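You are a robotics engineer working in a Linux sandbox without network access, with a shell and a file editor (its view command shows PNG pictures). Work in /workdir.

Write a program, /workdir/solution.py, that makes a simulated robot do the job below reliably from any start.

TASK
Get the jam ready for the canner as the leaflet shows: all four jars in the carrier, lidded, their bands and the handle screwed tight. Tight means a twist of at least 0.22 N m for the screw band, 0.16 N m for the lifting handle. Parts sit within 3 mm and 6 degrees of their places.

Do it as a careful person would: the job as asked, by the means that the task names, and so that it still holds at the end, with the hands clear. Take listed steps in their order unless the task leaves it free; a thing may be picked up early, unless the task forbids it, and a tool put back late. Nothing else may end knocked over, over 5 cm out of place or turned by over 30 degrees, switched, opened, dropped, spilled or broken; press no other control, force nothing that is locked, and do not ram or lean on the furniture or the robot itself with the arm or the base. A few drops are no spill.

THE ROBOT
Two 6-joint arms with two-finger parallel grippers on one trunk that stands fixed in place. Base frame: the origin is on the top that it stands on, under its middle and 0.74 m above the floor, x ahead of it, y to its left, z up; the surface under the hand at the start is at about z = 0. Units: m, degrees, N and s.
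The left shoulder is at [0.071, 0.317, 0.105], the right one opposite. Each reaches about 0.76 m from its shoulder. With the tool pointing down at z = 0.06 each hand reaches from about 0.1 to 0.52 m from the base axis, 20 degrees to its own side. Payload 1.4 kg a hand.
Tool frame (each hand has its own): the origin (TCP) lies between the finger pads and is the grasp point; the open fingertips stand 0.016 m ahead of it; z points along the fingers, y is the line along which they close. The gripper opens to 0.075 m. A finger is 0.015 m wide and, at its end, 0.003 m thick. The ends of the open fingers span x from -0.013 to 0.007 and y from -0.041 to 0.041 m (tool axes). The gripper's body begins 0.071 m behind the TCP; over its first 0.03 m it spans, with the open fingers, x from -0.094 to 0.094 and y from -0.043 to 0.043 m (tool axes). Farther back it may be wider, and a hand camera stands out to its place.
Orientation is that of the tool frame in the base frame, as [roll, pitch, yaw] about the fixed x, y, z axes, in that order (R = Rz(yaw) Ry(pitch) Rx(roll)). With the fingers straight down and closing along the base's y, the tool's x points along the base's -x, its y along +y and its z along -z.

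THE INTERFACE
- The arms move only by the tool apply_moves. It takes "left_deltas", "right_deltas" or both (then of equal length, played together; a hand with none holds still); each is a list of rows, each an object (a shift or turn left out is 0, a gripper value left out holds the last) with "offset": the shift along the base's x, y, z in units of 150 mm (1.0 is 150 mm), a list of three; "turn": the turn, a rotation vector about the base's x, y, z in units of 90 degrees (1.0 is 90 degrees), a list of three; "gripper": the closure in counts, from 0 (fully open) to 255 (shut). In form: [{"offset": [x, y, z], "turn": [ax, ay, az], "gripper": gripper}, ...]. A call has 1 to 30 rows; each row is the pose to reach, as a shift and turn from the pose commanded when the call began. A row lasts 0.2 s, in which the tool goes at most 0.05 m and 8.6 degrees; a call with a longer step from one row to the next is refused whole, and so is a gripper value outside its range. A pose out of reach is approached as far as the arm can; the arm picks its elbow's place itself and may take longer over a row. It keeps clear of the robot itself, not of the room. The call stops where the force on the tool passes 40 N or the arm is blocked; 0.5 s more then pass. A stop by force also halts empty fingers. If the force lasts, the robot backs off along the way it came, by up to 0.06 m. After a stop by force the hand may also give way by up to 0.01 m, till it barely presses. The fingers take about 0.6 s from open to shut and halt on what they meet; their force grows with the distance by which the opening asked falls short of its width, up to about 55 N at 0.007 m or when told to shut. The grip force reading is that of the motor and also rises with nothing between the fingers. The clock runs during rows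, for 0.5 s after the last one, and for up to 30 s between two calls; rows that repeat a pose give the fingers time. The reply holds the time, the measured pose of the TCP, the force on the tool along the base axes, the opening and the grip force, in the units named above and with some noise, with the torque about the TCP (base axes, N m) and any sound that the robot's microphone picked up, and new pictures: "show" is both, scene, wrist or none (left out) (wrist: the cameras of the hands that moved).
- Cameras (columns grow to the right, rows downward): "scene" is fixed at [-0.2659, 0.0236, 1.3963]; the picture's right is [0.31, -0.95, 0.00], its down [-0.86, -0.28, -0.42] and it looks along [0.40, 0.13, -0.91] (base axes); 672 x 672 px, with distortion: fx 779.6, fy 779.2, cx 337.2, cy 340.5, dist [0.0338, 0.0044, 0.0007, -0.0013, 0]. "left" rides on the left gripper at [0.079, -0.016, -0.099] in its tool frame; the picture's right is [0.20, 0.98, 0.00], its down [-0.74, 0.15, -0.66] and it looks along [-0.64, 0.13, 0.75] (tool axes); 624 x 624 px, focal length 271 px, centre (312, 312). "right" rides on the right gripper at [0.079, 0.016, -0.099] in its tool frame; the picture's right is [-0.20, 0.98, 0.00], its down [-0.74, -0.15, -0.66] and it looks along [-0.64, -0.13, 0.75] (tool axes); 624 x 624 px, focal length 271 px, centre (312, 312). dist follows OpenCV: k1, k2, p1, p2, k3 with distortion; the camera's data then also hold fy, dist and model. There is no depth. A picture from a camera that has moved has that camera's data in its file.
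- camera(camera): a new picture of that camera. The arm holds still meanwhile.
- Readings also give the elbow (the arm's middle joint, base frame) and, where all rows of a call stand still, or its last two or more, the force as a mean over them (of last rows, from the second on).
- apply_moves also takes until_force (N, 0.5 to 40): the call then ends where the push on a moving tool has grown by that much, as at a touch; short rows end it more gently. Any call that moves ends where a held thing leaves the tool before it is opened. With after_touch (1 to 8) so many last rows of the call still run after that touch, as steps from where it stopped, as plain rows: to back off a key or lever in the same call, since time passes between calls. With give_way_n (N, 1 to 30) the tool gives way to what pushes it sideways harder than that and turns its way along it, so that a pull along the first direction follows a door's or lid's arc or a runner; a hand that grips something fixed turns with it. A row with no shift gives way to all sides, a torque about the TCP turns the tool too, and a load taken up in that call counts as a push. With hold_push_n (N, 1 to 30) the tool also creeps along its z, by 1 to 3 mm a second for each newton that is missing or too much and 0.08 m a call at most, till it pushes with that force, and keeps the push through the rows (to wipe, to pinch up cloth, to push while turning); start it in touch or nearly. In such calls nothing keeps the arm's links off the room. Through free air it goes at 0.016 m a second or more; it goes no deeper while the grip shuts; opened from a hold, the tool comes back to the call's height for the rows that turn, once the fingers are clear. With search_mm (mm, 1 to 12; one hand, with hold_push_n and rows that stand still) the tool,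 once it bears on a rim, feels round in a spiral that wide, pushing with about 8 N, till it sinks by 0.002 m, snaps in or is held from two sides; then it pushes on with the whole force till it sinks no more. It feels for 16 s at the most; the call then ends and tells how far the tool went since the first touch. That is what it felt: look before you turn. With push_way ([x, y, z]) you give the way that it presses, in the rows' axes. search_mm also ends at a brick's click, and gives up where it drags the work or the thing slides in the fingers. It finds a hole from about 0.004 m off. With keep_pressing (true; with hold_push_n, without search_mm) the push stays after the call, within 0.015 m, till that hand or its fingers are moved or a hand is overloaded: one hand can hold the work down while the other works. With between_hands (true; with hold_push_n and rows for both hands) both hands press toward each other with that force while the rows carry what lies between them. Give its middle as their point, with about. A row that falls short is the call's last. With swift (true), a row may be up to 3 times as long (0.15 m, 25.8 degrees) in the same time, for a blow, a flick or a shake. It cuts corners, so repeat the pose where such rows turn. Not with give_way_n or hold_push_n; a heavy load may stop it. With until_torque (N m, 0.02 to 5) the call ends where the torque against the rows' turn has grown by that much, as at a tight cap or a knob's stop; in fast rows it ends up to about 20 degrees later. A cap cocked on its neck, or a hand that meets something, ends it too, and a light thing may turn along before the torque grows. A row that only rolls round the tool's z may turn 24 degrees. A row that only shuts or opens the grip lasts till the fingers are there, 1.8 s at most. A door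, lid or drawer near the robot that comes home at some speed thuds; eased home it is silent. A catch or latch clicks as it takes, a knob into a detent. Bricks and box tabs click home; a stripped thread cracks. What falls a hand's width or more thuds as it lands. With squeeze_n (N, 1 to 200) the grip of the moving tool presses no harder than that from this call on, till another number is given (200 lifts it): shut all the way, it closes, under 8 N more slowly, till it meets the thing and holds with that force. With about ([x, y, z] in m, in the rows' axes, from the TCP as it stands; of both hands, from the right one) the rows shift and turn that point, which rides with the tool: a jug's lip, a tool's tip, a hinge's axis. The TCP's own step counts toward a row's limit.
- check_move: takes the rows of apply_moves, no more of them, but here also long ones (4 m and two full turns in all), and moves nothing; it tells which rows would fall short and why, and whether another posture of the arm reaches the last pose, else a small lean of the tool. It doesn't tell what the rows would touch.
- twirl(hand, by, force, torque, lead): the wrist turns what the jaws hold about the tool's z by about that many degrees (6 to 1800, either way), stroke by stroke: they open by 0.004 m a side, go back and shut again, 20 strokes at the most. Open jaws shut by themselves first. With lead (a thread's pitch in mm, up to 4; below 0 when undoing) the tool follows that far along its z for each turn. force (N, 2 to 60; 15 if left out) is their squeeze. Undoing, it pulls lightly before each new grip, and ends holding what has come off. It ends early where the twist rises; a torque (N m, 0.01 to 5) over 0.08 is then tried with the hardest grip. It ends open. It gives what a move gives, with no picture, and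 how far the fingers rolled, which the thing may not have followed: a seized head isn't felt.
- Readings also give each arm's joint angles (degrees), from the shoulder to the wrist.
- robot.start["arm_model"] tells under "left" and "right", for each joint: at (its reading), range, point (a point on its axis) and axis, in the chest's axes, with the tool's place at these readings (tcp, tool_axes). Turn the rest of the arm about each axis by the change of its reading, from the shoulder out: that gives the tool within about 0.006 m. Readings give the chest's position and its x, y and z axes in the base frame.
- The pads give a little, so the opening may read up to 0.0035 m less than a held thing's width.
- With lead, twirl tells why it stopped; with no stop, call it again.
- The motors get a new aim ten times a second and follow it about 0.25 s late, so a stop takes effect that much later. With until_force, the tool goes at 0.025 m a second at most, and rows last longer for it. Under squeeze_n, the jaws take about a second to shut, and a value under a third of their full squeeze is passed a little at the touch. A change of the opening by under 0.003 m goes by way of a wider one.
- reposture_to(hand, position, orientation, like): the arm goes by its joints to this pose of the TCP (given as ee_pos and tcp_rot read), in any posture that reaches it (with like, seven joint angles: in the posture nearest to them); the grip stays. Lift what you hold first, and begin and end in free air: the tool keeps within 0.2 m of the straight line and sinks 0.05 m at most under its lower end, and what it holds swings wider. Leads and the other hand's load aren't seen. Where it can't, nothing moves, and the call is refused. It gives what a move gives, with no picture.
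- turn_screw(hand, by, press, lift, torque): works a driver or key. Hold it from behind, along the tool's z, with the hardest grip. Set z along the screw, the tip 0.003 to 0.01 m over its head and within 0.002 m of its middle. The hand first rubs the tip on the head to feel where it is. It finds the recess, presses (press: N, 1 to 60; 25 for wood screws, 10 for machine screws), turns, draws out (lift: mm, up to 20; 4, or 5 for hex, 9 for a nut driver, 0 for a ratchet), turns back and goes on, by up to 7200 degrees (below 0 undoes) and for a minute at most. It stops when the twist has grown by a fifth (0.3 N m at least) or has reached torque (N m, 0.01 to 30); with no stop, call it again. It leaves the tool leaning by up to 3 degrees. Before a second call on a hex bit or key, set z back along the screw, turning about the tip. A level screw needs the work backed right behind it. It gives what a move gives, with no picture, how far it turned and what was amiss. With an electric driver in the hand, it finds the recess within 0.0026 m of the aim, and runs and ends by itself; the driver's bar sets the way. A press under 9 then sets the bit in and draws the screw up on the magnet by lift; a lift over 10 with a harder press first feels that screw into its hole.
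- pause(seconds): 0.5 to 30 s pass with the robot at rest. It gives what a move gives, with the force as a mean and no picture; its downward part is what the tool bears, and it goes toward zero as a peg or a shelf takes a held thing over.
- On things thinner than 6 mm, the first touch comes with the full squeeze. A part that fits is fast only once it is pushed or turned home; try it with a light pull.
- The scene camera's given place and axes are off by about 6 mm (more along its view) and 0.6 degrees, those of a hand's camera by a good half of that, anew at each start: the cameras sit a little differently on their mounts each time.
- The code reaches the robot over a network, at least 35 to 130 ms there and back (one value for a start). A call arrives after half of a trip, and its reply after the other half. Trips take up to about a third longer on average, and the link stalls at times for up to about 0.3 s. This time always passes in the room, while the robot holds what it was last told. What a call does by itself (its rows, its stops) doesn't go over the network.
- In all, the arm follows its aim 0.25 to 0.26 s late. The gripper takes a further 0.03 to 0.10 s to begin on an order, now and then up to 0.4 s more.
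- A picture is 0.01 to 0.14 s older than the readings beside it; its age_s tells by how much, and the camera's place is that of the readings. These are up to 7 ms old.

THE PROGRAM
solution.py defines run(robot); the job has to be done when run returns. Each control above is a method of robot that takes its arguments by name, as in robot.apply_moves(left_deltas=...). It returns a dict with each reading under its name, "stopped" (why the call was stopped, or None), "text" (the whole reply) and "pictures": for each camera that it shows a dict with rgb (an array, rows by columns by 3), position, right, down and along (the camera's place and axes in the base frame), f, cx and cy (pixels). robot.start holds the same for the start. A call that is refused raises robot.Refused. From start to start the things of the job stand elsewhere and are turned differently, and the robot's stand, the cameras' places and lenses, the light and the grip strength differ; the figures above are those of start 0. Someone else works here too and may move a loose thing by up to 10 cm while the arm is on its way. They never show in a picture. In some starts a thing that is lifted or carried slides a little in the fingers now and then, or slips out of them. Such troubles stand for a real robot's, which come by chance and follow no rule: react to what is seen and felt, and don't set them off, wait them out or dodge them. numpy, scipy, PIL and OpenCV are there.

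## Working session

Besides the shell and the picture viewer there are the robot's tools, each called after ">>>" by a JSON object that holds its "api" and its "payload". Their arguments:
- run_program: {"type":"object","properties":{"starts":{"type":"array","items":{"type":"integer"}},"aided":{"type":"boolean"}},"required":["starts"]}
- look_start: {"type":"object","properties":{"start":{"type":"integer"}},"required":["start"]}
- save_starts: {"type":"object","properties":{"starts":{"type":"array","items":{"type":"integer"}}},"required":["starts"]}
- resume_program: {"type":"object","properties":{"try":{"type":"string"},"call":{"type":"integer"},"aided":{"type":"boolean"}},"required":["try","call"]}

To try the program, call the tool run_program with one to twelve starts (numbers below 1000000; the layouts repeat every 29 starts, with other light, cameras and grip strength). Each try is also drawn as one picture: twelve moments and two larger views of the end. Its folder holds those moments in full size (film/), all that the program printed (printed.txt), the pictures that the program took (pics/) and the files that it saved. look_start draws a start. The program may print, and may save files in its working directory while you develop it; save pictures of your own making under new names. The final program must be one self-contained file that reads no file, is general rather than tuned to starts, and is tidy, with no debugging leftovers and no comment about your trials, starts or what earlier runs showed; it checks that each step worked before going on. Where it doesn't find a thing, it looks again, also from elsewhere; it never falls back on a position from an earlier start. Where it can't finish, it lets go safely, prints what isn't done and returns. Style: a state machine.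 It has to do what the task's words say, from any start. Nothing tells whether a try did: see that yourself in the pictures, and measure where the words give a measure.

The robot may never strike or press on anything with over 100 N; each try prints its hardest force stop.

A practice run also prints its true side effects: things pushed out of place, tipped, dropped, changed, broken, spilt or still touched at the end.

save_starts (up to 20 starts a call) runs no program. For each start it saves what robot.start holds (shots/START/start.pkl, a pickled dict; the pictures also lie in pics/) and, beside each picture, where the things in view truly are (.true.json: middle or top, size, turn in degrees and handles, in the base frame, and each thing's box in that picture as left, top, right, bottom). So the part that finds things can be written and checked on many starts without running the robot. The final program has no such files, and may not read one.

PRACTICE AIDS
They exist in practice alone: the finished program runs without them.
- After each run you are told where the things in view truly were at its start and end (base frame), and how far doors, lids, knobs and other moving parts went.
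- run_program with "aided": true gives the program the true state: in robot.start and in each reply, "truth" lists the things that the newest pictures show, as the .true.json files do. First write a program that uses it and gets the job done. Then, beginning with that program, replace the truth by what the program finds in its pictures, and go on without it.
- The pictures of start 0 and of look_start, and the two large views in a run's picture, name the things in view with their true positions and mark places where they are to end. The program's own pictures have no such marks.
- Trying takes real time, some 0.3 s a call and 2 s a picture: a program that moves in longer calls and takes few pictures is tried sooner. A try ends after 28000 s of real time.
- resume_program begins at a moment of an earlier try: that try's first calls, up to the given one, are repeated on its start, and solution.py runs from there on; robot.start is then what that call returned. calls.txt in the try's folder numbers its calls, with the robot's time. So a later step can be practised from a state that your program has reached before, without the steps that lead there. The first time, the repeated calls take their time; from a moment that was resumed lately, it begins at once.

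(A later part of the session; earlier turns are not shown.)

```bash
cd /workdir/dev; ls; cmp sol_036.py ../solution.py && echo same; wc -l s/*.py s_036/*.py; diff -r s_036 s | head -500
```

```text
a1.py
a10.py
a11.py
a12.py
a13.py
a2.py
a3.py
a4.py
a5.py
a6.py
a7.py
a8.py
a9.py
base.py
build.sh
c1.py
c2.py
c3.py
c4.py
c5.py
cal.pkl
cams.pkl
dbg.py
draw.sh
ds.py
e1.py
e10.py
e11.py
e12.py
e13.py
e14.py
e2.py
e3.py
e4.py
e5.py
e6.py
e7.py
e8.py
e9.py
ed.py
exp.py
exp2.py
held.sh
kin.py
kin0.py
lab.py
lay.py
lib.py
mk.sh
mock.py
mock2.py
obs.pkl
p
p1.py
p2.py
p_dbg.py
p_draw.py
p_h2.py
p_h3.py
p_hd.py
p_held.py
p_j.py
p_prior.py
p_sag.py
p_tilt.py
pl1.py
pnp.py
pnp_core.py
rb.py
res.sh
rp.py
rs.py
runs.txt
runs2.txt
s
s_023
s_024
s_030
s_031
s_031pre
s_032
s_032pre
s_035
s_036
sheet.py
sol_036.py
t1.py
t10.py
t11.py
t12.py
t13.py
t14.py
t15.py
t16.py
t17.py
t18.py
t19.py
t2.py
t20.py
t21.py
t22.py
t23.py
t24.py
t25.py
t26.py
t3.py
t4.py
t5.py
t6.py
t7.py
t8.py
t9.py
tw.py
v1.py
v2.py
v3.py
vs.py
w1.py
w2.py
w3.py
x.py
x_drop.py
xr.py
y.py
same
    67 s/a2_kinds.py
   143 s/a_geom.py
   193 s/b_arm.py
   233 s/c_view.py
   252 s/d_world.py
   369 s/e_plan.py
   419 s/f_job.py
    58 s_036/a2_kinds.py
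   143 s_036/a_geom.py
   193 s_036/b_arm.py
   201 s_036/c_view.py
   221 s_036/d_world.py
   342 s_036/e_plan.py
   416 s_036/f_job.py
  3250 total
diff -r s_036/a2_kinds.py s/a2_kinds.py
29a30,31
>     topple: float = 0       # how far it is tipped when it has fallen over ...
>     profile: tuple = ()     # ... and the circles that make its shape then
39a42,46
>     def fallen(self, place):
>         """Its foot and axes when it lies on its side, from the x and y of its gripped middle and the way that it points."""
>         axes = about(2, place[..., 2]) @ about(1, self.topple)
>         return at(place, self.radius) - axes[..., 2] * self.grip_height, axes
> 
43c50,51
<            cover=0.35, grip_height=0.044, pad=0.004, squeeze=30, weight=1.5, entry=0.022, rest=0.005, home=0.005)
---
>            cover=0.35, grip_height=0.044, pad=0.004, squeeze=30, weight=1.5, entry=0.022, rest=0.005, home=0.005,
>            topple=rad(90), profile=((0.0262, 0.001), (0.0267, 0.051), (0.0225, 0.057), (0.0225, 0.070)))
50a59
>               topple=rad(85), profile=((0.007, 0), (0.007, 0.026), (0.004, 0.027), (0.004, 0.107), (0.016, 0.108), (0.016, 0.122)),
diff -r s_036/c_view.py s/c_view.py
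50c50,51
<                    "black": (red > 0.08) & (red < 0.5) & (abs(blue) < 0.2) & (bright < -0.3)}
---
>                    "black": (red > 0.08) & (red < 0.5) & (abs(blue) < 0.2) & (bright < -0.3),
>                    "teal": np.clip((0.3 - red) / 0.15, 0, 1)}
91c92
<     def hints(self, kind):
---
>     def hints(self, kind, fallen=False):
95c96
<         cells = np.mean([self.from_above(np.float32(mask), height) for _, height in kind.rings], 0)
---
>         cells = np.mean([self.from_above(np.float32(mask), kind.radius if fallen else height) for _, height in kind.rings], 0)
164a166,196
> 
>     def match_fallen(self, kind, point):
>         """The place of a part that lies on its side about there, and how well its shape stands out from the table."""
>         camera, rings = self.camera(), np.array([polar(radius, np.arange(24) * np.pi / 12, z) for radius, z in kind.profile])
>         table = self.colours["teal"]
>         pixels = np.dstack([table, self.clear - table])
> 
>         def match(place):
>             foot, axes = kind.fallen(place)
>             circles = np.clip(self.project(foot + rings @ axes.T, camera), 0, len(table) - 1)
>             (left, top), (right, bottom) = np.int32([circles.min((0, 1)) - 5, circles.max((0, 1)) + 6]).clip(0)
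>             box = pixels[top:bottom, left:right]
>             shape, circles = np.zeros(box.shape[:2], np.uint8), np.int32(8 * (circles - [left, top]))
>             for pair in zip(circles, circles[1:]):
>                 cv2.fillConvexPoly(shape, cv2.convexHull(np.vstack(pair)), 1, shift=3)
>             inside, around = (cv2.mean(box, mask) for mask in (shape, cv2.dilate(shape, np.ones((7, 7))) - shape))
>             return (inside[1] - inside[0]) / max(sum(inside), 0.7) - around[1] / max(sum(around), 0.1)
> 
>         def climb(place, step):
>             for _ in range(8):
>                 tries = place + step * np.vstack([np.zeros(3), np.diag([1, 1, 8]), -np.diag([1, 1, 8])])
>                 best = np.argmax([match(place) for place in tries])
>                 place = tries[best]
>                 if best == 0:
>                     break
>             return place
> 
>         places = [vector(point[0], point[1], way) for way in rad(np.arange(0, 360, 12))]
>         for step, count in ((0.006, 10), (0.003, 6), (0.0015, 4), (0.0007, 1)):
>             places = sorted((climb(place, step) for place in places), key=match)[-count:]
>         return places[0], match(places[0])
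diff -r s_036/d_world.py s/d_world.py
9c9
<     """A loose part that stands at this level."""
---
>     """A loose part that stands at this level. A fallen one points some way, and its level is as if it stood."""
14a15,19
>     pointing: float = None
> 
>     def tip(self, heading):
>         """How far it is tipped toward that heading."""
>         return 0.0 if self.pointing is None else np.copysign(self.kind.topple, np.cos(self.pointing - heading))
28a34
>         self.lost = set()       # the kinds of which a part may have fallen over
34a41,45
>     def pose(self, thing):
>         if thing.pointing is None:
>             return self.foot(thing), np.eye(3)
>         return thing.kind.fallen(at(self.foot(thing), thing.pointing))
> 
124a136,139
>     def worth_a_look(self, view, foot):
>         return (norm(foot - view.camera()[0]) < 0.5 and span(foot - self.centre()) > CARRIER.radius
>                 and min(span(foot), *(span(foot - arm.base) for arm in self.arms)) > 0.07)
> 
126,129c141,142
<         known, taken = self.parts(kind), []
<         places = [foot for foot in [*map(self.foot, known), *view.hints(kind)]
<                   if norm(foot - view.camera()[0]) < 0.5 and span(foot - self.centre()) > CARRIER.radius
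<                   and min(span(foot), *(span(foot - arm.base) for arm in self.arms)) > 0.07]
---
>         known, taken = [thing for thing in self.parts(kind) if thing.pointing is None], []
>         places = [foot for foot in [*map(self.foot, known), *view.hints(kind)] if self.worth_a_look(view, foot)]
148a162,175
>     def find_fallen(self, view, kind):
>         for hint in [self.foot(thing) for thing in self.parts(kind) if thing.pointing is not None] + [*view.hints(kind, True)]:
>             near = [thing for thing in self.parts(kind) if span(self.foot(thing) - hint) < 0.05]
>             thing = next((thing for thing in near if thing.pointing is not None), None)
>             if any(other.seen_in is view for other in near) or not self.worth_a_look(view, hint):
>                 continue
>             place, clearness = view.match_fallen(kind, hint)
>             if clearness > (0.55 if thing else 0.65):
>                 if thing is None:
>                     thing = Thing(kind, self.belief.add(place[:2], [0, 0]), level=kind.radius - kind.grip_height)
>                     self.loose = [other for other in self.loose if other not in near] + [thing]
>                 self.belief.x[thing.index], thing.pointing = place[:2], place[2]
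>                 thing.clearest, thing.seen_in = max(thing.clearest, clearness), view
> 
152a180,181
>             if kind in self.lost and kind.topple and self.empty_seats(kind):
>                 self.find_fallen(view, kind)
179c208,209
<         self.hold(thing.kind, point, heading_and_lean(axes)[1])
---
>         heading, lean = heading_and_lean(axes)
>         self.hold(thing.kind, point, lean + thing.tip(heading))
215c245,246
<         posts = [(*self.foot(thing)[:2], thing.kind.radius, thing.kind.height) for thing in self.loose]
---
>         posts = [(*self.foot(thing)[:2], thing.kind.radius, thing.kind.height) if thing.pointing is None else
>                  (*self.foot(thing)[:2], thing.kind.grip_height + 0.005, 2 * thing.kind.radius) for thing in self.loose]
diff -r s_036/e_plan.py s/e_plan.py
3a4
> STEEP_LEANS, SIDEWAYS = rad(np.arange(-50, 56, 5)), rad([-90, -80, 80, 90])   # for a part that has fallen over
16c17
<     lean: float
---
>     lean: float             # of the hand while the part is upright in it
20a22
>     tip: float = 0.0        # how far the part is to lie tipped on the spot
32a35,37
>     def pick_pose(self, foot):
>         return grip_pose(self.thing.kind, foot, self.pick_heading, self.lean - self.thing.tip(self.pick_heading))
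> 
213c218
<     def grips(self, arm, kind, foot):
---
>     def grips(self, arm, kind, foot, leans=LEANS, rolls=ROLLS):
215,218c220,224
<         headings = bearing(foot - arm.base) + ROLLS
<         position, axes = grip_pose(kind, foot + UP * np.array([0, clear_of(kind)])[:, None, None, None], headings, LEANS[:, None])
<         spare = margin(arm.joints(position, axes)).min(0)
<         least = self.room(arm, position, axes, hand_balls(arm, opening(kind)), foot).min(0) if spare.max() > 3 else spare * 0
---
>         headings, balls = bearing(foot - arm.base) + rolls, hand_balls(arm, opening(kind))
>         position, axes = grip_pose(kind, foot + UP * np.array([0, clear_of(kind)])[:, None, None, None], headings, leans[:, None])
>         spare, body = margin(arm.joints(position, axes)).min(0), balls[balls[:, 2] < -0.05]
>         least = self.room(arm, position, axes, balls, foot).min(0) if spare.max() > 3 else spare * 0
>         over_table = position[0, ..., 2] + (axes[..., 2, :] @ body[:, :3].T - body[:, 3]).min(-1)
220,221c226,227
<                  + 0.4 * (ROLLS - self.liked_roll) ** 2 + 5 * (LEANS[:, None] - rad(15)) ** 2)
<         costs[(least < self.clearance) | (spare < 4.3)] = np.inf
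---
>                  + 0.4 * (rolls - self.liked_roll) ** 2 + 5 * (leans[:, None] - rad(15)) ** 2)
>         costs[(least < self.clearance) | (spare < 4.3) | (over_table < 0.012)] = np.inf
227c233
<         poses = grip_pose(kind, foot + UP * np.array([[0], [clear_of(kind)]]), errand.pick_heading, errand.lean)
---
>         poses = errand.pick_pose(foot + UP * np.array([[0], [clear_of(kind)]]))
285,286c291,295
<                 errands += [errand] if np.isfinite(errand.cost) else []
<         for errand in sorted(errands, key=lambda errand: errand.cost)[:24]:
---
>                 errands.append(errand)
>         return self.cheapest_with_route(errands)
> 
>     def cheapest_with_route(self, errands):
>         for errand in sorted((errand for errand in errands if np.isfinite(errand.cost)), key=lambda errand: errand.cost)[:24]:
288,289c297,298
<             position, axes = grip_pose(kind, source, errand.pick_heading, errand.lean)
<             over = grip_pose(kind, self.target(errand) + UP * errand.hover(), errand.place_heading, errand.lean)
---
>             (position, axes), (foot, turn) = errand.pick_pose(source), self.world.pose(errand.thing)
>             over = grip_pose(kind, self.target(errand) + UP * errand.hover(), errand.place_heading, errand.lean - errand.tip)
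291c300
<                           (kind, axes.T @ (source - position), axes.T), source) is not None:
---
>                           (kind, axes.T @ (foot - position), axes.T @ turn), source) is not None:
294a304,318
>     def rescue(self, thing):
>         """The errand that stands a fallen part up or else lays it down across an arm's reach, for the next one; or None."""
>         kind, source, errands = thing.kind, self.world.foot(thing), []
>         for arm, heading in product(self.world.arms, thing.pointing + np.array([0, np.pi])):
>             picks = self.grips(arm, kind, source, STEEP_LEANS, wrap(np.array([heading]) - bearing(source - arm.base)))[0]
>             leans = STEEP_LEANS + thing.tip(heading)
>             for tip, rolls, cost in ((0.0, ROLLS, 0), (thing.tip(heading), SIDEWAYS, DEAD_END_COST)) if picks.min() < np.inf else ():
>                 for spot in self.free_spots([arm], kind.grip_height + 0.01 if tip else 0.05):
>                     spot = at(spot, thing.level if tip else 0)
>                     costs, headings = self.grips(arm, kind, spot, leans - tip, rolls)
>                     best = (picks + costs).argmin()
>                     errands.append(Errand(arm, thing, leans[best], heading, headings[best], spot=spot, tip=tip,
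>                                           cost=cost + picks[best] + costs[best] + self.setbacks[kind, arm, leans[best]]))
>         return self.cheapest_with_route(errands)
> 
299c323
<     def free_spots(self, arms):
---
>     def free_spots(self, arms, room=0.045):
305c329
<         usable = (gaps > 0.045) & (spots[..., 0] > 0.1)
---
>         usable = (gaps > room) & (spots[..., 0] > 0.1)
313c337,340
<         things, arms = self.world.parts(kind), self.world.arms
---
>         things, arms = [thing for thing in self.world.parts(kind) if thing.pointing is None], self.world.arms
>         for thing in self.world.parts(kind):
>             if thing.pointing is not None and (rescue := self.rescue(thing)):
>                 return rescue
diff -r s_036/f_job.py s/f_job.py
77,80c77,80
<         """The tool's pose that has the held part upright with its foot there, and turned on clockwise by that much."""
<         offset, turn = self.world.in_hand()
<         axes = about(2, self.errand.place_heading - turned) @ turn.T
<         return foot - axes @ offset, axes
---
>         """The tool's pose that has the held part with its foot there, and turned on clockwise by that much."""
>         (offset, turn), height = self.world.in_hand(), self.world.held.grip_height
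>         axes = about(2, self.errand.place_heading - turned) @ about(1, self.errand.tip) @ turn.T
>         return foot + UP * height - axes @ (offset + turn[:, 2] * height), axes
155a156
>             self.world.lost.update(PARTS)
180c181
<         planned = world.foot(thing)
---
>         planned, planned_axes = world.foot(thing), world.pose(thing)[1]
184c185
<             position, axes = grip_pose(kind, foot + UP * clear_of(kind), errand.pick_heading, errand.lean)
---
>             position, axes = errand.pick_pose(foot + UP * clear_of(kind))
195c196,197
<             if span(world.foot(thing) - planned) > 0.012 or not self.planner.can_grip(errand):
---
>             turned = norm(rotvec(world.pose(thing)[1] @ planned_axes.T))
>             if span(world.foot(thing) - planned) > 0.012 or turned > rad(9) or not self.planner.can_grip(errand):
204c206
<         position, axes = grip_pose(kind, world.foot(errand.thing), errand.pick_heading, errand.lean)
---
>         position, axes = errand.pick_pose(world.foot(errand.thing))
341c343
<         over = grip_pose(kind, self.world.foot(errand.thing) + UP * clear_of(kind), errand.pick_heading, errand.lean)
---
>         over = errand.pick_pose(self.world.foot(errand.thing) + UP * clear_of(kind))
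377a380
>         world.lost.add(kind)
```

```bash
cd /workdir/dev; cat s/a2_kinds.py s/d_world.py
```

```text
# ---------------------------------------------------------------- the things of the job

@dataclass(frozen=True)
class Thread:
    """How a part is screwed on."""
    pitch: float
    free_run: float     # the turn that ends shortly before it seats
    press: float        # while it runs freely
    firm_press: float   # for the last twist, when this press and ...
    side: float         # ... this push against the pocket's wall keep what is below from turning along
    tight: float        # how much the twist must rise over that of the free run


@dataclass(frozen=True)
class Kind:
    """A round thing. Heights count from its foot."""
    name: str
    rings: tuple            # (radius, height) of the circles that make its outline
    colour: str
    contrast: tuple         # weights of red, green and blue that set it, or each circle, off from what lies behind
    backdrop: tuple = ("table",)
    cover: float = 0        # the least share of its top that shows its colour
    grip_height: float = 0  # where the pads take it ...
    pad: float = 0          # ... and with which part, counted from the TCP toward the fingertips
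    squeeze: float = 0
    weight: float = 0
    entry: float = 0        # the height of its foot on the carrier where it begins to engage ...
    rest: float = 0         # ... where it comes to rest ...
    home: float = 0         # ... and where it is at the end
    topple: float = 0       # how far it is tipped when it has fallen over ...
    profile: tuple = ()     # ... and the circles that make its shape then
    thread: Thread = None

    @property
    def radius(self):
        return max(radius for radius, _ in self.rings)

    @property
    def height(self):
        return max(height for _, height in self.rings)

    def fallen(self, place):
        """Its foot and axes when it lies on its side, from the x and y of its gripped middle and the way that it points."""
        axes = about(2, place[..., 2]) @ about(1, self.topple)
        return at(place, self.radius) - axes[..., 2] * self.grip_height, axes


CARRIER = Kind("carrier", ((0.1045, 0.0017), (0.1045, 0.0037)), "grey", (1, -0.5, -0.5))
JAR = Kind("jar", ((0.0258, 0.002), (0.0267, 0.050), (0.0225, 0.070)), "red", (1, -1, 0), ("table", "wood"),
           cover=0.35, grip_height=0.044, pad=0.004, squeeze=30, weight=1.5, entry=0.022, rest=0.005, home=0.005,
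           topple=rad(90), profile=((0.0262, 0.001), (0.0267, 0.051), (0.0225, 0.057), (0.0225, 0.070)))
LID = Kind("lid", ((0.022, 0.0078), (0.022, 0.0142)), "white", ((-0.25, 0.6, 0), (0.5, 0.2, 0)),
           cover=0.65, grip_height=0.012, pad=0.0125, squeeze=15, entry=0.075, rest=0.0695, home=0.0695)
BAND = Kind("band", ((0.0255, 0.0), (0.0258, 0.0195), (0.0245, 0.021)), "gold", (0.5, 0.5, -1),
            cover=0.25, grip_height=0.013, pad=0.008, squeeze=20, entry=0.0845, rest=0.0705, home=0.065,
            thread=Thread(0.004, rad(430), press=20, firm_press=27.5, side=21.5, tight=0.2))
HANDLE = Kind("handle", ((0.016, 0.1075), (0.016, 0.1205), (0.013, 0.124)), "black", (0, -0.6, 0), ("table", "wood", "red"),
              cover=0.4, grip_height=0.113, pad=0.004, squeeze=30, entry=0.026, rest=0.022, home=0.018,
              topple=rad(85), profile=((0.007, 0), (0.007, 0.026), (0.004, 0.027), (0.004, 0.107), (0.016, 0.108), (0.016, 0.122)),
              thread=Thread(0.001, rad(1380), press=10, firm_press=14, side=0, tight=0.18))
PARTS = (JAR, LID, BAND, HANDLE)
RIMS = {LID: LID, BAND: replace(BAND, rings=((0.0258, 0.0185), (0.0254, 0.021)), contrast=(0.8, 0.1, -0.7))}   # as seen on a jar
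POCKET_CIRCLE, POCKET_TOP, COLLAR_HEIGHT = 0.066, 0.022, 0.0258
DOTS = np.array([polar(radius, k * np.pi / 2, 0.005) for k in range(4) for radius in (0.040, 0.056, 0.072)])
LEAFLET_WIDTH, LEAFLET_HEIGHT, LEAFLET_LEAN = 0.42, 0.27, rad(22)


# ---------------------------------------------------------------- what stands where

CREEP = np.array([0.002, 0.002, rad(1.5)])    # how far the carrier may shift and turn under the work
ARM_PLAY = np.r_[rad([0.05, 0.1, 0.1, 0.2, 0.2, 0.2]), [0.0015] * 3, np.zeros(8)]


@dataclass(eq=False)
class Thing:
    """A loose part that stands at this level. A fallen one points some way, and its level is as if it stood."""
    kind: Kind
    index: np.ndarray
    level: float = 0.0
    clearest: float = 0.0
    seen_in: View = None
    pointing: float = None

    def tip(self, heading):
        """How far it is tipped toward that heading."""
        return 0.0 if self.pointing is None else np.copysign(self.kind.topple, np.cos(self.pointing - heading))


class World:
    """The map of the table, kept up to date from the pictures."""

    def __init__(self, robot):
        self.belief = Belief()
        self.arms = [Arm(robot, name, self.belief) for name in ("left", "right")]
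        self.arms[0].other, self.arms[1].other = self.arms[::-1]
        self.carrier = self.belief.add(np.zeros(3), [1.0, 1.0, 1.0])   # x, y and turn
        self.grip = self.belief.add(np.zeros(6), np.zeros(6))          # the held part's place and turn in the hand
        self.spread = self.belief.add([0.0], [0.0])
        self.carrier_seen_in = self.held = self.leaflet = None
        self.attuned = set()    # the arms that have seen the carrier's dots
        self.lost = set()       # the kinds of which a part may have fallen over
        self.loose, self.seated = [], {kind: set() for kind in PARTS}
        self.bare, self.paper = np.zeros(GRID.shape[:2], bool), np.zeros(GRID.shape[:2], bool)

    def foot(self, thing):
        return at(self.belief.x[thing.index], thing.level)

    def pose(self, thing):
        if thing.pointing is None:
            return self.foot(thing), np.eye(3)
        return thing.kind.fallen(at(self.foot(thing), thing.pointing))

    def centre(self):
        return at(self.belief.x[self.carrier], 0)

    def seat(self, kind, number):
        """The point on the table under a part's place on the carrier."""
        turn = self.belief.x[self.carrier[2]] + (2 * number + 1) * np.pi / 4
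        return self.centre() + polar(0 if kind is HANDLE else POCKET_CIRCLE, turn)

    def lane(self, heading):
        """The nearest heading from which the carrier's dots are seen between the jars."""
        return heading + wrap(4 * (self.belief.x[self.carrier[2]] - heading)) / 4

    def empty_seats(self, kind):
        return [number for number in range(1 if kind is HANDLE else 4) if number not in self.seated[kind]]

    def missing(self):
        """How many parts are neither seated nor known on the table."""
        return sum(max(len(self.empty_seats(kind)) - len(self.parts(kind)), 0) for kind in PARTS)

    def parts(self, kind):
        return [thing for thing in self.loose if thing.kind is kind]

    def forget(self, thing):
        self.loose = [other for other in self.loose if other is not thing]

    def fit(self, view, marks, index, pose, play=None):
        """Take in the marks of a thing whose pose(states) rests on the states at index.

        With play they are beyond doubt: if they don't fit, the thing has crept by that much or the arm is a little off.
        """
        def residual(x):
            return view.misses(marks, *pose(x), view.camera(x), x[:, self.spread])

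        self.belief.reset(self.spread, 0.0, EDGE_SPREAD)
        index = np.r_[view.arm.errors, view.arm.jitter, self.spread, index]
        return (self.belief.update(index, residual, gate=5) or play is not None
                and self.belief.update(index, residual, gate=4, play=np.r_[ARM_PLAY, np.zeros(6), EDGE_SPREAD, play]))

    def dots_seen(self, view):
        return self.carrier_seen_in is view and view.arm in self.attuned

    def fit_standing(self, view, marks, index, play=None):
        return self.fit(view, marks, index, lambda x: (at(x[:, index], 0), np.eye(3)), play)

    def find_carrier(self, view):
        """By its dots if this arm has found them there before; else by its outline first."""
        spots = view.spots()
        if view.arm in self.attuned and self.fit_dots(view, self.match_dots(view, spots, np.zeros(1), 14)[0], 3):
            return
        known = [self.centre()] if self.carrier_seen_in else []
        traces = [(*traced, foot) for foot in known + list(view.hints(CARRIER)) if (traced := view.trace(CARRIER, foot))]
        if not traces:
            return
        marks, share, foot = max(traces, key=lambda trace: trace[1])
        if not (known and share > 0.25 and self.fit_standing(view, marks, self.carrier[:2], CREEP[:2] if share > 0.5 else None)):
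            if share < 0.5:
                return
            self.belief.loosen(view.arm.errors, 3 * ARM_PLAY)
            self.belief.reset(self.carrier, np.r_[foot[:2], self.belief.x[self.carrier[2]]], [0.05, 0.05, 1.0])
            self.fit_standing(view, marks, self.carrier[:2])
            self.attuned.clear()
        self.carrier_seen_in = view
        marks, change = self.match_dots(view, spots, rad(np.arange(-45, 45, 0.5)), 3)
        if len(marks.points) >= 2 * 5:
            if not self.attuned:
                self.belief.reset(self.carrier[2:], self.belief.x[self.carrier[2]] + change, rad(30))
            self.fit_dots(view, marks, 5)

    def match_dots(self, view, spots, changes, reach):
        """Lay the pattern over the spots, turned by one of the changes and shifted by up to `reach` pixels."""
        pattern = self.centre() + DOTS @ undo(about(2, self.belief.x[self.carrier[2]] + changes))
        ways = np.vstack([spots, [-99, -99]]) - view.project(pattern)[:, :, None]
        trials = np.vstack([np.argwhere(norm(ways, axis=-1) < reach), [0, 0, -1]])
        gaps = norm(ways[trials[:, 0]] - ways[tuple(trials.T)][:, None, None], axis=-1)[..., :-1]
        best = (np.clip(1 - gaps.min(-1, initial=9) / 4, 0, 1).sum(1) - norm(ways[tuple(trials.T)], axis=1) / 30).argmax()
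        dots, matches = np.nonzero(gaps[best] < 3)
        return (Marks(np.repeat(DOTS[dots], 2, 0), np.tile(np.eye(2), (len(dots), 1)), spots[matches].ravel(), 0.3, False),
                changes[trials[best, 0]])

    def fit_dots(self, view, marks, fewest):
        def pose(x):
            return at(x[:, self.carrier], 0), about(2, x[:, self.carrier[2]])

        count = len(marks.points) // 2
        if count < fewest or not self.fit(view, marks, self.carrier, pose, CREEP if count >= 5 else None):
            return False
        self.attuned.add(view.arm)
        self.carrier_seen_in = view
        return True

    def worth_a_look(self, view, foot):
        return (norm(foot - view.camera()[0]) < 0.5 and span(foot - self.centre()) > CARRIER.radius
                and min(span(foot), *(span(foot - arm.base) for arm in self.arms)) > 0.07)

    def find_parts(self, view, kind):
        known, taken = [thing for thing in self.parts(kind) if thing.pointing is None], []
        places = [foot for foot in [*map(self.foot, known), *view.hints(kind)] if self.worth_a_look(view, foot)]
        traces = [(*traced, foot) for foot in places if (traced := view.trace_part(kind, foot))]
        for marks, share, foot in sorted(traces, key=lambda trace: -trace[1]):
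            thing = next((thing for thing in known if span(self.foot(thing) - foot) < 0.055), None)
            if share < (0.25 if thing and len(marks.points) > 32 else 0.42) or any(span(foot - other) < 0.055 for other in taken):
                continue
            taken.append(foot)
            marks.noise += 12 * (1 - share) ** 2
            if thing is None or not self.fit_standing(view, marks, thing.index):
                index = self.belief.add(foot[:2], [0.03, 0.03]) if share > (0.7 if thing else 0.55) else None
                if index is None or not self.fit_standing(view, marks, index, np.zeros(2) if thing else None):
                    continue
                if thing is None:
                    thing = Thing(kind, index)
                    self.loose.append(thing)
                thing.index = index
            if kind is HANDLE and (collar := view.collar(self.foot(thing))):
                self.fit_standing(view, collar, thing.index)
            thing.clearest, thing.seen_in = max(thing.clearest, share), view

    def find_fallen(self, view, kind):
        for hint in [self.foot(thing) for thing in self.parts(kind) if thing.pointing is not None] + [*view.hints(kind, True)]:
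            near = [thing for thing in self.parts(kind) if span(self.foot(thing) - hint) < 0.05]
            thing = next((thing for thing in near if thing.pointing is not None), None)
            if any(other.seen_in is view for other in near) or not self.worth_a_look(view, hint):
                continue
            place, clearness = view.match_fallen(kind, hint)
            if clearness > (0.55 if thing else 0.65):
                if thing is None:
                    thing = Thing(kind, self.belief.add(place[:2], [0, 0]), level=kind.radius - kind.grip_height)
                    self.loose = [other for other in self.loose if other not in near] + [thing]
                self.belief.x[thing.index], thing.pointing = place[:2], place[2]
                thing.clearest, thing.seen_in = max(thing.clearest, clearness), view

    def map_table(self, view):
        """Note the parts in view, drop those whose place is seen empty or taken, and note where the table is bare."""
        for kind in PARTS:
            self.find_parts(view, kind)
            if kind in self.lost and kind.topple and self.empty_seats(kind):
                self.find_fallen(view, kind)
        origin, table = view.camera()[0], view.colours["table"]
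        self.loose = [thing for thing in self.loose if thing.seen_in is view or norm(self.foot(thing) - origin) > 0.45
                      or view.share(table, self.foot(thing) + UP * thing.kind.grip_height, 0.7 * thing.kind.radius) < 0.8]
        self.loose = [thing for thing in self.loose if not any(
            other.clearest > thing.clearest and span(self.foot(other) - self.foot(thing)) < 0.035 for other in self.loose)]
        near = norm(GRID - origin, axis=-1) < 0.55
        self.bare |= near & (view.from_above(table, 0) > 0.9)
        self.paper |= near & (view.from_above(view.colours["grey"], 0) > 0.9)

    def find_leaflet(self):
        """Fit the leaflet's lower edge: paper behind it, bare table before it and at both ends."""
        signs = np.float32(self.paper & ~self.bare) - self.bare
        offsets = CELL * vector(*np.meshgrid(np.arange(-30, 31), np.arange(-66, 67), indexing="ij"), 0)
        best = 0.3
        for turn in rad(np.arange(-25, 26, 2.5)):
            depth, along, _ = np.moveaxis(offsets @ about(2, turn), -1, 0)
            strip = (abs(depth) < 0.025) & (abs(along) < LEAFLET_WIDTH / 2 + 0.04)
            pattern = np.float32(strip * np.where((depth > 0) & (abs(along) < LEAFLET_WIDTH / 2), 1, -1))
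            score = cv2.filter2D(signs, -1, pattern, borderType=cv2.BORDER_CONSTANT) / strip.sum() * (GRID[..., 0] > 0.35)
            if score.max() > best:
                best, self.leaflet = score.max(), (GRID.reshape(-1, 3)[score.argmax()], turn)

    def take(self, arm, thing):
        """The arm's jaws have closed on this part."""
        position, axes = arm.pose()
        point = axes.T @ (self.foot(thing) + UP * thing.kind.grip_height - position) * [1, 0, 1]
        heading, lean = heading_and_lean(axes)
        self.hold(thing.kind, point, lean + thing.tip(heading))
        self.forget(thing)

    def hold(self, kind, point, lean):
        """A part is upright between jaws of that lean, with its gripped middle at this point in tool axes."""
        self.belief.reset(self.grip, np.r_[point, 0, lean, 0], np.r_[0.002, 0.0003, 0.002, rad([0.6, 0.6, 0])])
        self.held = kind

    def in_hand(self, x=None):
        """The held part's foot and axes in the tool's frame."""
        grip = (self.belief.x if x is None else x)[..., self.grip]
        axes = about(0, grip[..., 3]) @ DOWN @ about(1, grip[..., 4])
        return grip[..., :3] - axes[..., 2] * self.held.grip_height, axes

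    def carried(self, position, axes, x=None):
        foot, turn = self.in_hand(x)
        return position + apply(axes, foot), axes @ turn

    def find_held(self, view):
        """See how the held part sits in the hand; if not as thought, it has slid."""
        def pose(x):
            return self.carried(*view.tool(x), x)

        for slide, reach in ((0.0004, 0.1), (0.005, 0.35)):
            self.belief.loosen(self.grip, [0.0002 + slide / 2, 0, slide, 0, 0.004 + 6 * slide, 0])
            traced = view.trace(self.held, *pose(self.belief.x), reach)
            found = bool(traced) and len(traced[0].points) >= 12 and self.fit(view, traced[0], self.grip, pose)
            if self.held is HANDLE:
                collar = view.collar(*pose(self.belief.x))
                found = bool(collar) and self.fit(view, collar, self.grip, pose)
            if found:
                return True
        return False

    def posts(self, but=None):
        """What stands about, save at one place, as upright cylinders: x, y, radius and height."""
        posts = [(*self.foot(thing)[:2], thing.kind.radius, thing.kind.height) if thing.pointing is None else
                 (*self.foot(thing)[:2], thing.kind.grip_height + 0.005, 2 * thing.kind.radius) for thing in self.loose]
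        posts += [(*self.seat(kind, number)[:2], kind.radius, kind.home + kind.height)
                  for kind in PARTS for number in self.seated[kind]]
        posts = [post for post in posts if but is None or span(np.array(post[:2]) - but[:2]) > 0.01]
        return np.array([*posts, *MAST, (*self.centre()[:2], CARRIER.radius, POCKET_TOP)])
```

```bash
cd /workdir/dev; cat s/f_job.py
```

```text
# ---------------------------------------------------------------- the job

MOST_ATTEMPTS, MOST_TROUBLES, MOST_ERRANDS, MOST_MAPS = 4, 30, 70, 3
MOST_IDLE_TWIST, MOST_SLIDE = 0.25, 0.008
STILL_ROWS = 4      # the arm comes to rest before a picture


class Job:
    """The state machine: each state is a method that returns the next one."""

    def __init__(self, robot):
        self.robot, self.world = robot, World(robot)
        self.planner = Planner(self.world)
        self.errand, self.active, self.doubts = None, None, []
        self.troubles = self.errands = self.surveys = self.maps = self.given_up = 0
        self.calibrated = False

    def run(self):
        state, last_resorts = self.start, iter([self.set_down, self.withdraw, self.report])
        while state:
            try:
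                state = state()
            except (Trouble, self.robot.Refused) as trouble:
                print(f"{state.__name__}: {trouble}")
                self.troubles += 1
                self.planner.liked_roll = rad([0, 50, -50][self.troubles % 3])
                state = self.recover if self.troubles < MOST_TROUBLES + 2 * MOST_ATTEMPTS else next(last_resorts)

    # -- moving and looking

    def travel(self, arm, stance, **options):
        """Go to a stance by a clear route; the other arm makes way first."""
        world = self.world
        if self.active not in (None, arm):
            self.park()
        self.active = arm
        way = self.planner.route(arm, stance_of(arm, *arm.pose()), stance, world.held and (world.held, *world.in_hand()))
        if way is None:
            raise NoRoute(f"no clear route for the {arm.name} arm")
        world.belief.loosen(arm.errors[6:9], [0.0004] * 3)
        return arm.follow(way, **options)

    def park(self):
        self.travel(self.active, np.array([0.25, rad(65) * self.active.side, 0.24, 0, rad(25)]))
        self.active = None

    def observe(self, arm, reply):
        view = View(arm, reply["pictures"][arm.name])
        self.world.find_carrier(view)
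        if self.calibrated and not self.world.held:
            self.world.map_table(view)
        return view

    def look_from(self, arm, stance):
        return self.observe(arm, self.travel(arm, stance, hold=STILL_ROWS, show="wrist"))

    def glance(self, arm, point, roll, **options):
        """Look at a point of the table from a lookout; None if no route leads there."""
        try:
            return self.look_from(arm, self.planner.lookout(arm, point, roll, **options))
        except NoRoute:
            return None

    def rise(self, arm, height, **options):
        """Go straight up by that much, or as far as the arm reaches, and look."""
        stance = stance_of(arm, *arm.pose())
        pose = pose_of(arm, raised(arm, stance, stance[2] + height, spare=-0.5))
        return self.observe(arm, arm.line(*pose, hold=STILL_ROWS, show="wrist", **options))

    def tour(self, roll):
        """The views in which the two hands see the whole table, one after another."""
        for arm in sorted(self.world.arms, key=lambda arm: arm is not self.active):
            for radius, angle in ((0.2, -60), (0.55, -45), (0.55, 0), (0.2, 0), (0.2, 60), (0.55, 45)):
                yield self.glance(arm, arm.base + polar(radius, rad(angle) * arm.side + roll / 3), roll, height=0.25)

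    def pose_for(self, foot, turned=0.0):
        """The tool's pose that has the held part with its foot there, and turned on clockwise by that much."""
        (offset, turn), height = self.world.in_hand(), self.world.held.grip_height
        axes = about(2, self.errand.place_heading - turned) @ about(1, self.errand.tip) @ turn.T
        return foot + UP * height - axes @ (offset + turn[:, 2] * height), axes

    def holds(self, arm, kind):
        return abs(arm.width - 2 * kind.radius + 0.001) < 0.004

    def shut_on(self, arm, kind, squeeze):
        arm.shut(squeeze)
        if not self.holds(arm, kind):
            raise Trouble(f"the jaws didn't close on the {kind.name}")

    def open_gently(self, arm, width):
        """Stop pressing, and only then open the jaws."""
        self.world.held = None
        arm.line(*arm.pose(), rows=2, wrench=np.zeros(6))
        arm.open(width)

    def hopeful(self):
        """Whether the errand is worth another attempt."""
        return self.errand.attempts < MOST_ATTEMPTS * (2 if self.errand.thing.kind.thread else 1) and self.troubles < MOST_TROUBLES

    def off_seat(self):
        """How far the held part is beside its target."""
        return at(self.world.carried(*self.errand.arm.pose())[0] - self.planner.target(self.errand), 0)

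    def give_up(self, errand, doubt):
        """Leave a part on its seat as it is, and go on with the others."""
        self.doubts.append(f"a {errand.thing.kind.name} {doubt}")
        self.world.seated[errand.thing.kind].add(errand.seat)
        return self.choose

    def turn(self, angle, press=0.0, side=0.0, pace=rad(5)):
        """Turn the hand clockwise about the seated part's axis; with a press, that screws the part on."""
        errand, arm, kind = self.errand, self.errand.arm, self.errand.thing.kind
        foot = at(self.planner.target(errand), self.world.carried(*arm.pose())[0][2] if press else errand.level())
        path = arm.joints(*self.pose_for(foot, np.linspace(0, angle, int(abs(angle) / pace) + 2 if angle else 6)[1:]))
        errand.place_heading -= angle
        errand.turned += max(angle, 0) if press else 0
        arm.follow(path, seat_wrench(arm, kind, path[-1], press, side), hold=0)

    # -- states: finding things

    def start(self):
        for arm in self.world.arms:
            position, _ = arm.pose()
            arm.line(at(position, 0.21), attitude(bearing(position - arm.base), rad(25)))
        for self.active in self.world.arms:
            self.park()
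        return self.seek_carrier

    def seek_carrier(self):
        for roll in rad([0, 50, -50]):
            if any(self.world.carrier_seen_in for _ in self.tour(roll)):
                return self.calibrate
        print("The carrier is nowhere to be seen.")
        return self.finish

    def calibrate(self):
        """Each hand looks at the carrier from several sides, which shows the errors of its arm."""
        for arm in sorted(self.world.arms, key=lambda arm: span(self.world.centre() - arm.base)):
            for roll, lean in ((0, None), (65, None), (0, rad(34)), (-65, None), (0, rad(9))):
                self.glance(arm, self.world.centre(), rad(roll), lean=lean)
        if not self.world.attuned:
            raise Trouble("the carrier's dots weren't made out")
        self.calibrated = True
        return self.survey

    def survey(self):
        """Look the table over; while parts are missing, again from other sides."""
        for roll in rad([0, 55, -55]):
            for _ in self.tour(roll):
                if self.surveys and not self.world.missing():
                    return self.choose
            self.surveys += 1
            self.world.find_leaflet()
            if not self.world.missing():
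                break
            self.world.lost.update(PARTS)
        self.given_up = self.world.missing()
        return self.choose

    def choose(self):
        kind = next((kind for kind in PARTS if self.world.empty_seats(kind)), None)
        self.errand, self.errands = None, self.errands + 1
        if kind is None or self.troubles >= MOST_TROUBLES or self.errands > MOST_ERRANDS:
            return self.finish
        if self.world.missing() > self.given_up:
            return self.survey
        self.errand = self.planner.errand(kind)
        if self.errand:
            return self.approach
        print(f"No {kind.name} is in sight and within reach.")
        self.world.loose, self.maps = [], self.maps + 1
        self.planner.liked_roll, self.planner.clearance = 0.0, self.planner.clearance / 2
        return self.survey if self.maps < MOST_MAPS else self.finish

    # -- states: one errand

    def approach(self):
        """Go over the part and look, as it may have been moved; go lower and look till two looks agree."""
        errand, world = self.errand, self.world
        arm, thing, kind = errand.arm, errand.thing, errand.thing.kind
        planned, planned_axes = world.foot(thing), world.pose(thing)[1]
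        arm.open(opening(kind))
        for low in (False, True, True, True):
            foot = world.foot(thing)
            position, axes = errand.pick_pose(foot + UP * clear_of(kind))
            world.belief.loosen(thing.index, [0.003, 0.003])
            if low:
                view = self.observe(arm, arm.line(position, axes, hold=STILL_ROWS, show="wrist"))
            else:
                view = self.look_from(arm, raised(arm, stance_of(arm, position, axes), max(0.165, position[2] + 0.04)))
            if thing.seen_in is not view:
                world.forget(thing)
                if world.missing() > self.given_up:
                    raise Trouble(f"the {kind.name} isn't where it was")
                return self.choose
            turned = norm(rotvec(world.pose(thing)[1] @ planned_axes.T))
            if span(world.foot(thing) - planned) > 0.012 or turned > rad(9) or not self.planner.can_grip(errand):
                return self.choose
            if low and span(world.foot(thing) - foot) < 0.003:
                break
        return self.grasp

    def grasp(self):
        errand, world = self.errand, self.world
        arm, kind = errand.arm, errand.thing.kind
        position, axes = errand.pick_pose(world.foot(errand.thing))
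        arm.settle(position + UP * clear_of(kind), axes, (0.002, 0.002, 0.005))
        arm.line(position, axes, step=0.008)
        arm.settle(position, axes, (0.0012, 0.0012, 0.0015))
        self.shut_on(arm, kind, kind.squeeze)
        world.take(arm, errand.thing)
        return self.regrip if errand.turned else self.lift

    def lift(self):
        arm, kind = self.errand.arm, self.world.held
        self.world.find_held(self.rise(arm, LIFT, step=0.005, wrench=[0, 0, kind.weight, 0, 0, 0]))
        return self.carry

    def carry(self):
        errand, world, arm, planned = self.errand, self.world, self.errand.arm, self.planner.target(self.errand)
        errand.placed = False
        view = self.look_from(arm, stance_of(arm, *self.pose_for(planned + UP * errand.hover())))
        if not self.holds(arm, world.held):
            raise Trouble(f"the {world.held.name} has left the hand")
        world.find_held(view)
        unseen = errand.seat is not None and not errand.attempts and not world.dots_seen(view)
        if unseen or span(self.planner.target(errand) - planned) > 0.012:
            raise Trouble("the carrier isn't seen where it was")
        return self.place

    def place(self):
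        """Set the part down with a light press; its height tells whether it has gone in.

        After a miss, aim a little nearer or farther, the way in which the camera judges least well.
        """
        errand, world, arm = self.errand, self.world, self.errand.arm
        target = self.planner.target(errand) + polar((0, 0, 0.002, -0.002)[errand.misses % 4], errand.place_heading)
        above = self.pose_for(target + UP * (errand.hover() - 0.007))
        arm.line(*above, step=0.004)
        arm.settle(*above, (0.0007, 0.0007, 0.003) if errand.spot is None else (0.003,) * 3)
        arm.line(*self.pose_for(target + UP * (errand.hover() - 0.013)), step=0.003, hold=0)
        arm.line(*self.pose_for(target - UP * 0.001), step=0.003, rows=3, wrench=[0, 0, -3, 0, 0, 0])
        if errand.spot is None and world.carried(*arm.pose())[0][2] > target[2] + 0.005:
            errand.misses += 1
            raise Trouble(f"the {world.held.name} doesn't go in")
        errand.placed = True
        return self.engage if errand.stroke else self.release

    def engage(self):
        """Turn the part back on its thread to where the stroke begins, and grip it hard."""
        errand = self.errand
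        self.turn(min(errand.place_heading - errand.stroke[0], 0), press=3)
        self.shut_on(errand.arm, errand.thing.kind, 200)
        return self.screw

    def screw(self):
        """One stroke of the free run."""
        errand, thread = self.errand, self.errand.thing.kind.thread
        self.turn(0, thread.press)
        self.turn(min(errand.place_heading - errand.stroke[1], errand.run_left()), thread.press)
        self.turn(0)
        return self.tug

    def tug(self):
        """The handle would topple if let go before its thread has caught: try it with a light pull."""
        errand, arm = self.errand, self.errand.arm
        if errand.thing.kind is HANDLE and not errand.caught:
            position, axes = arm.pose()
            arm.line(position + UP * 0.007, axes, step=0.003)
            if arm.pose()[0][2] > position[2] + 0.004:
                errand.turned, errand.misses = 0.0, errand.misses + 1
                raise Trouble("the handle's thread hasn't caught")
            errand.caught = True
            self.turn(0)
        return self.regrip

    def regrip(self):
        """Open, go back to where the next stroke begins and grip again."""
        errand, arm, kind = self.errand, self.errand.arm, self.errand.thing.kind
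        firm = errand.run_left() < 3 * STEP
        arm.open(opening(kind))
        self.world.hold(kind, UP * kind.pad, errand.lean)
        self.turn(errand.place_heading - (errand.firm_stroke if firm else errand.stroke)[0], pace=rad(7))
        self.shut_on(arm, kind, 200)
        return self.tighten if firm else self.screw

    def tighten(self):
        """One firm stroke, in short steps. In the first one the part still runs freely, which shows what the twist
        reads by itself at each heading; the part is tight once the twist stays well over that."""
        errand, arm, thread = self.errand, self.errand.arm, self.errand.thing.kind.thread
        self.world.belief.loosen(self.world.carrier, CREEP / 2)
        self.turn(0, 0.8 * thread.firm_press, 0.6 * errand.side)
        rises = []
        while errand.place_heading > errand.firm_stroke[1] + STEP / 2 and not errand.tight:
            self.turn(STEP, thread.firm_press, errand.side, pace=rad(3.5))
            step = round((errand.stroke[0] - errand.place_heading) / STEP)
            rises.append(arm.moment[2] - errand.idle_twists.setdefault(step, min(arm.moment[2], MOST_IDLE_TWIST)))
            errand.tight = max(sum(rises[-3:]) / 3, rises[-1] / 1.7) >= thread.tight
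        self.turn(0, 0.8 * thread.firm_press)   # the side push goes first: without the press it would shift the carrier
        self.turn(0)
        if norm(self.off_seat()) > MOST_SLIDE:
            raise Trouble("the carrier has slid")
        return self.release if errand.tight or errand.overrun() else self.regrip

    def release(self):
        self.open_gently(self.errand.arm, opening(self.errand.thing.kind))
        return self.check

    def check(self):
        """Draw the hand up and see that the part sits straight on its seat; in doubt, look from other sides too."""
        errand, arm, kind = self.errand, self.errand.arm, self.errand.thing.kind
        view, there, places = self.rise(arm, clear_of(kind) + 0.015, step=0.01), False, []
        if errand.seat is None:
            return self.choose
        for roll in (None, 50, -50):
            view = self.glance(arm, self.planner.target(errand), rad(roll)) if roll else view
            foot = at(self.planner.target(errand), kind.home if errand.tight else errand.level())
            if view is None or not (errand.tight or view.shows(kind, foot)):
                continue
            there, measured = True, view.measure(RIMS[kind], foot) if kind in RIMS else (foot, False)
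            if measured and not measured[1]:
                places.clear()
                break
            places += measured[:1] if measured else []
        if not there:
            print(f"The {kind.name} is not on its seat.")
        elif places or kind.thread and not errand.tight:
            doubt = "may sit crooked" if places else "may not be screwed tight"
            print(f"The {kind.name} {doubt}.")
            errand.thing = Thing(kind, self.world.belief.add([*places, foot][0][:2], [0.002, 0.002]), level=foot[2])
            return self.refit if self.hopeful() and not errand.overrun() else self.give_up(errand, doubt)
        else:
            self.world.seated[kind].add(errand.seat)
        return self.choose

    # -- states: when something is amiss, and the end

    def refit(self):
        """Go back to a part that sits crooked or loose, to place it anew or to screw it on further."""
        errand, arm, kind = self.errand, self.errand.arm, self.errand.thing.kind
        errand.pick_heading, errand.tight = errand.place_heading, False
        errand.attempts += 1
        over = errand.pick_pose(self.world.foot(errand.thing) + UP * clear_of(kind))
        view = self.look_from(arm, stance_of(arm, *over))
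        if kind in RIMS and (measured := view.measure(RIMS[kind], self.world.foot(errand.thing))):
            self.world.belief.x[errand.thing.index] = measured[0][:2]
        return self.grasp

    def recover(self):
        """After a trouble: screw on, or try again with the part in the hand, or put it down, or look for it."""
        errand, world = self.errand, self.world
        if errand is None or self.active is not errand.arm:
            if self.active:
                self.rise(self.active, 0.02)
            return self.finish if self.troubles >= MOST_TROUBLES else self.choose if self.calibrated else self.seek_carrier
        arm, kind = errand.arm, errand.thing.kind
        errand.attempts += 1
        self.planner.setbacks[kind, arm, errand.lean] += 1
        hopeful, holding = self.hopeful(), world.held and self.holds(arm, kind)
        if world.held and errand.turned:
            heading = np.mean(errand.stroke) + wrap(heading_and_lean(arm.pose()[1])[0] - np.mean(errand.stroke))
            errand.place_heading, errand.turned = heading, errand.turned - max(heading - errand.place_heading, 0)
            errand.side *= 0.94
            if holding and norm(self.off_seat()) > MOST_SLIDE:
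                world.belief.x[world.carrier[:2]] += self.off_seat()[:2]
                world.belief.loosen(world.carrier, 2 * CREEP)
            elif holding and hopeful:
                if errand.idle_twists and errand.attempts % 2:
                    return self.tighten
                errand.shorten_firm_stroke()
                self.turn(0)
                return self.tug
        elif holding:
            view = self.rise(arm, errand.hover(), step=0.005, wrench=[0, 0, kind.weight, 0, 0, 0])
            world.find_held(view)
            if hopeful and errand.seat is not None and not world.dots_seen(view):
                self.glance(arm, world.centre(), 0.0, lean=errand.lean, height=0.25)
            self.errand = self.planner.redirect(errand, to_seat=hopeful and errand.seat is not None)
            return self.carry
        world.lost.add(kind)
        self.open_gently(arm, opening(kind))
        if errand.placed and hopeful:
            return self.check
        self.errand, below = None, at(arm.pose()[0], 0)
        self.rise(arm, clear_of(kind) + 0.015, step=0.01)
        if errand.placed and errand.seat is not None:
            return self.give_up(errand, "may not sit right")
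        self.glance(arm, below, self.planner.liked_roll)
        return self.choose

    def finish(self):
        self.errand = None
        if self.active:
            self.park()
        return self.report

    def set_down(self):
        """When nothing else works: lower what the hand holds till it touches."""
        if self.world.held:
            position, axes = self.active.pose()
            self.active.line(position - UP * self.world.carried(position, axes)[0][2], axes, step=0.005, until_force=20)
        return self.withdraw

    def withdraw(self):
        if self.active:
            self.open_gently(self.active, FULL_OPENING)
            self.rise(self.active, 0.06)
        return self.report

    def report(self):
        left = [f"{len(self.world.empty_seats(kind))} {kind.name}(s) not in place"
                for kind in PARTS if self.world.empty_seats(kind)] + self.doubts
        print("Not done: " + ", ".join(left) if left else "The jam is ready for the canner.")


def run(robot):
    Job(robot).run()
```

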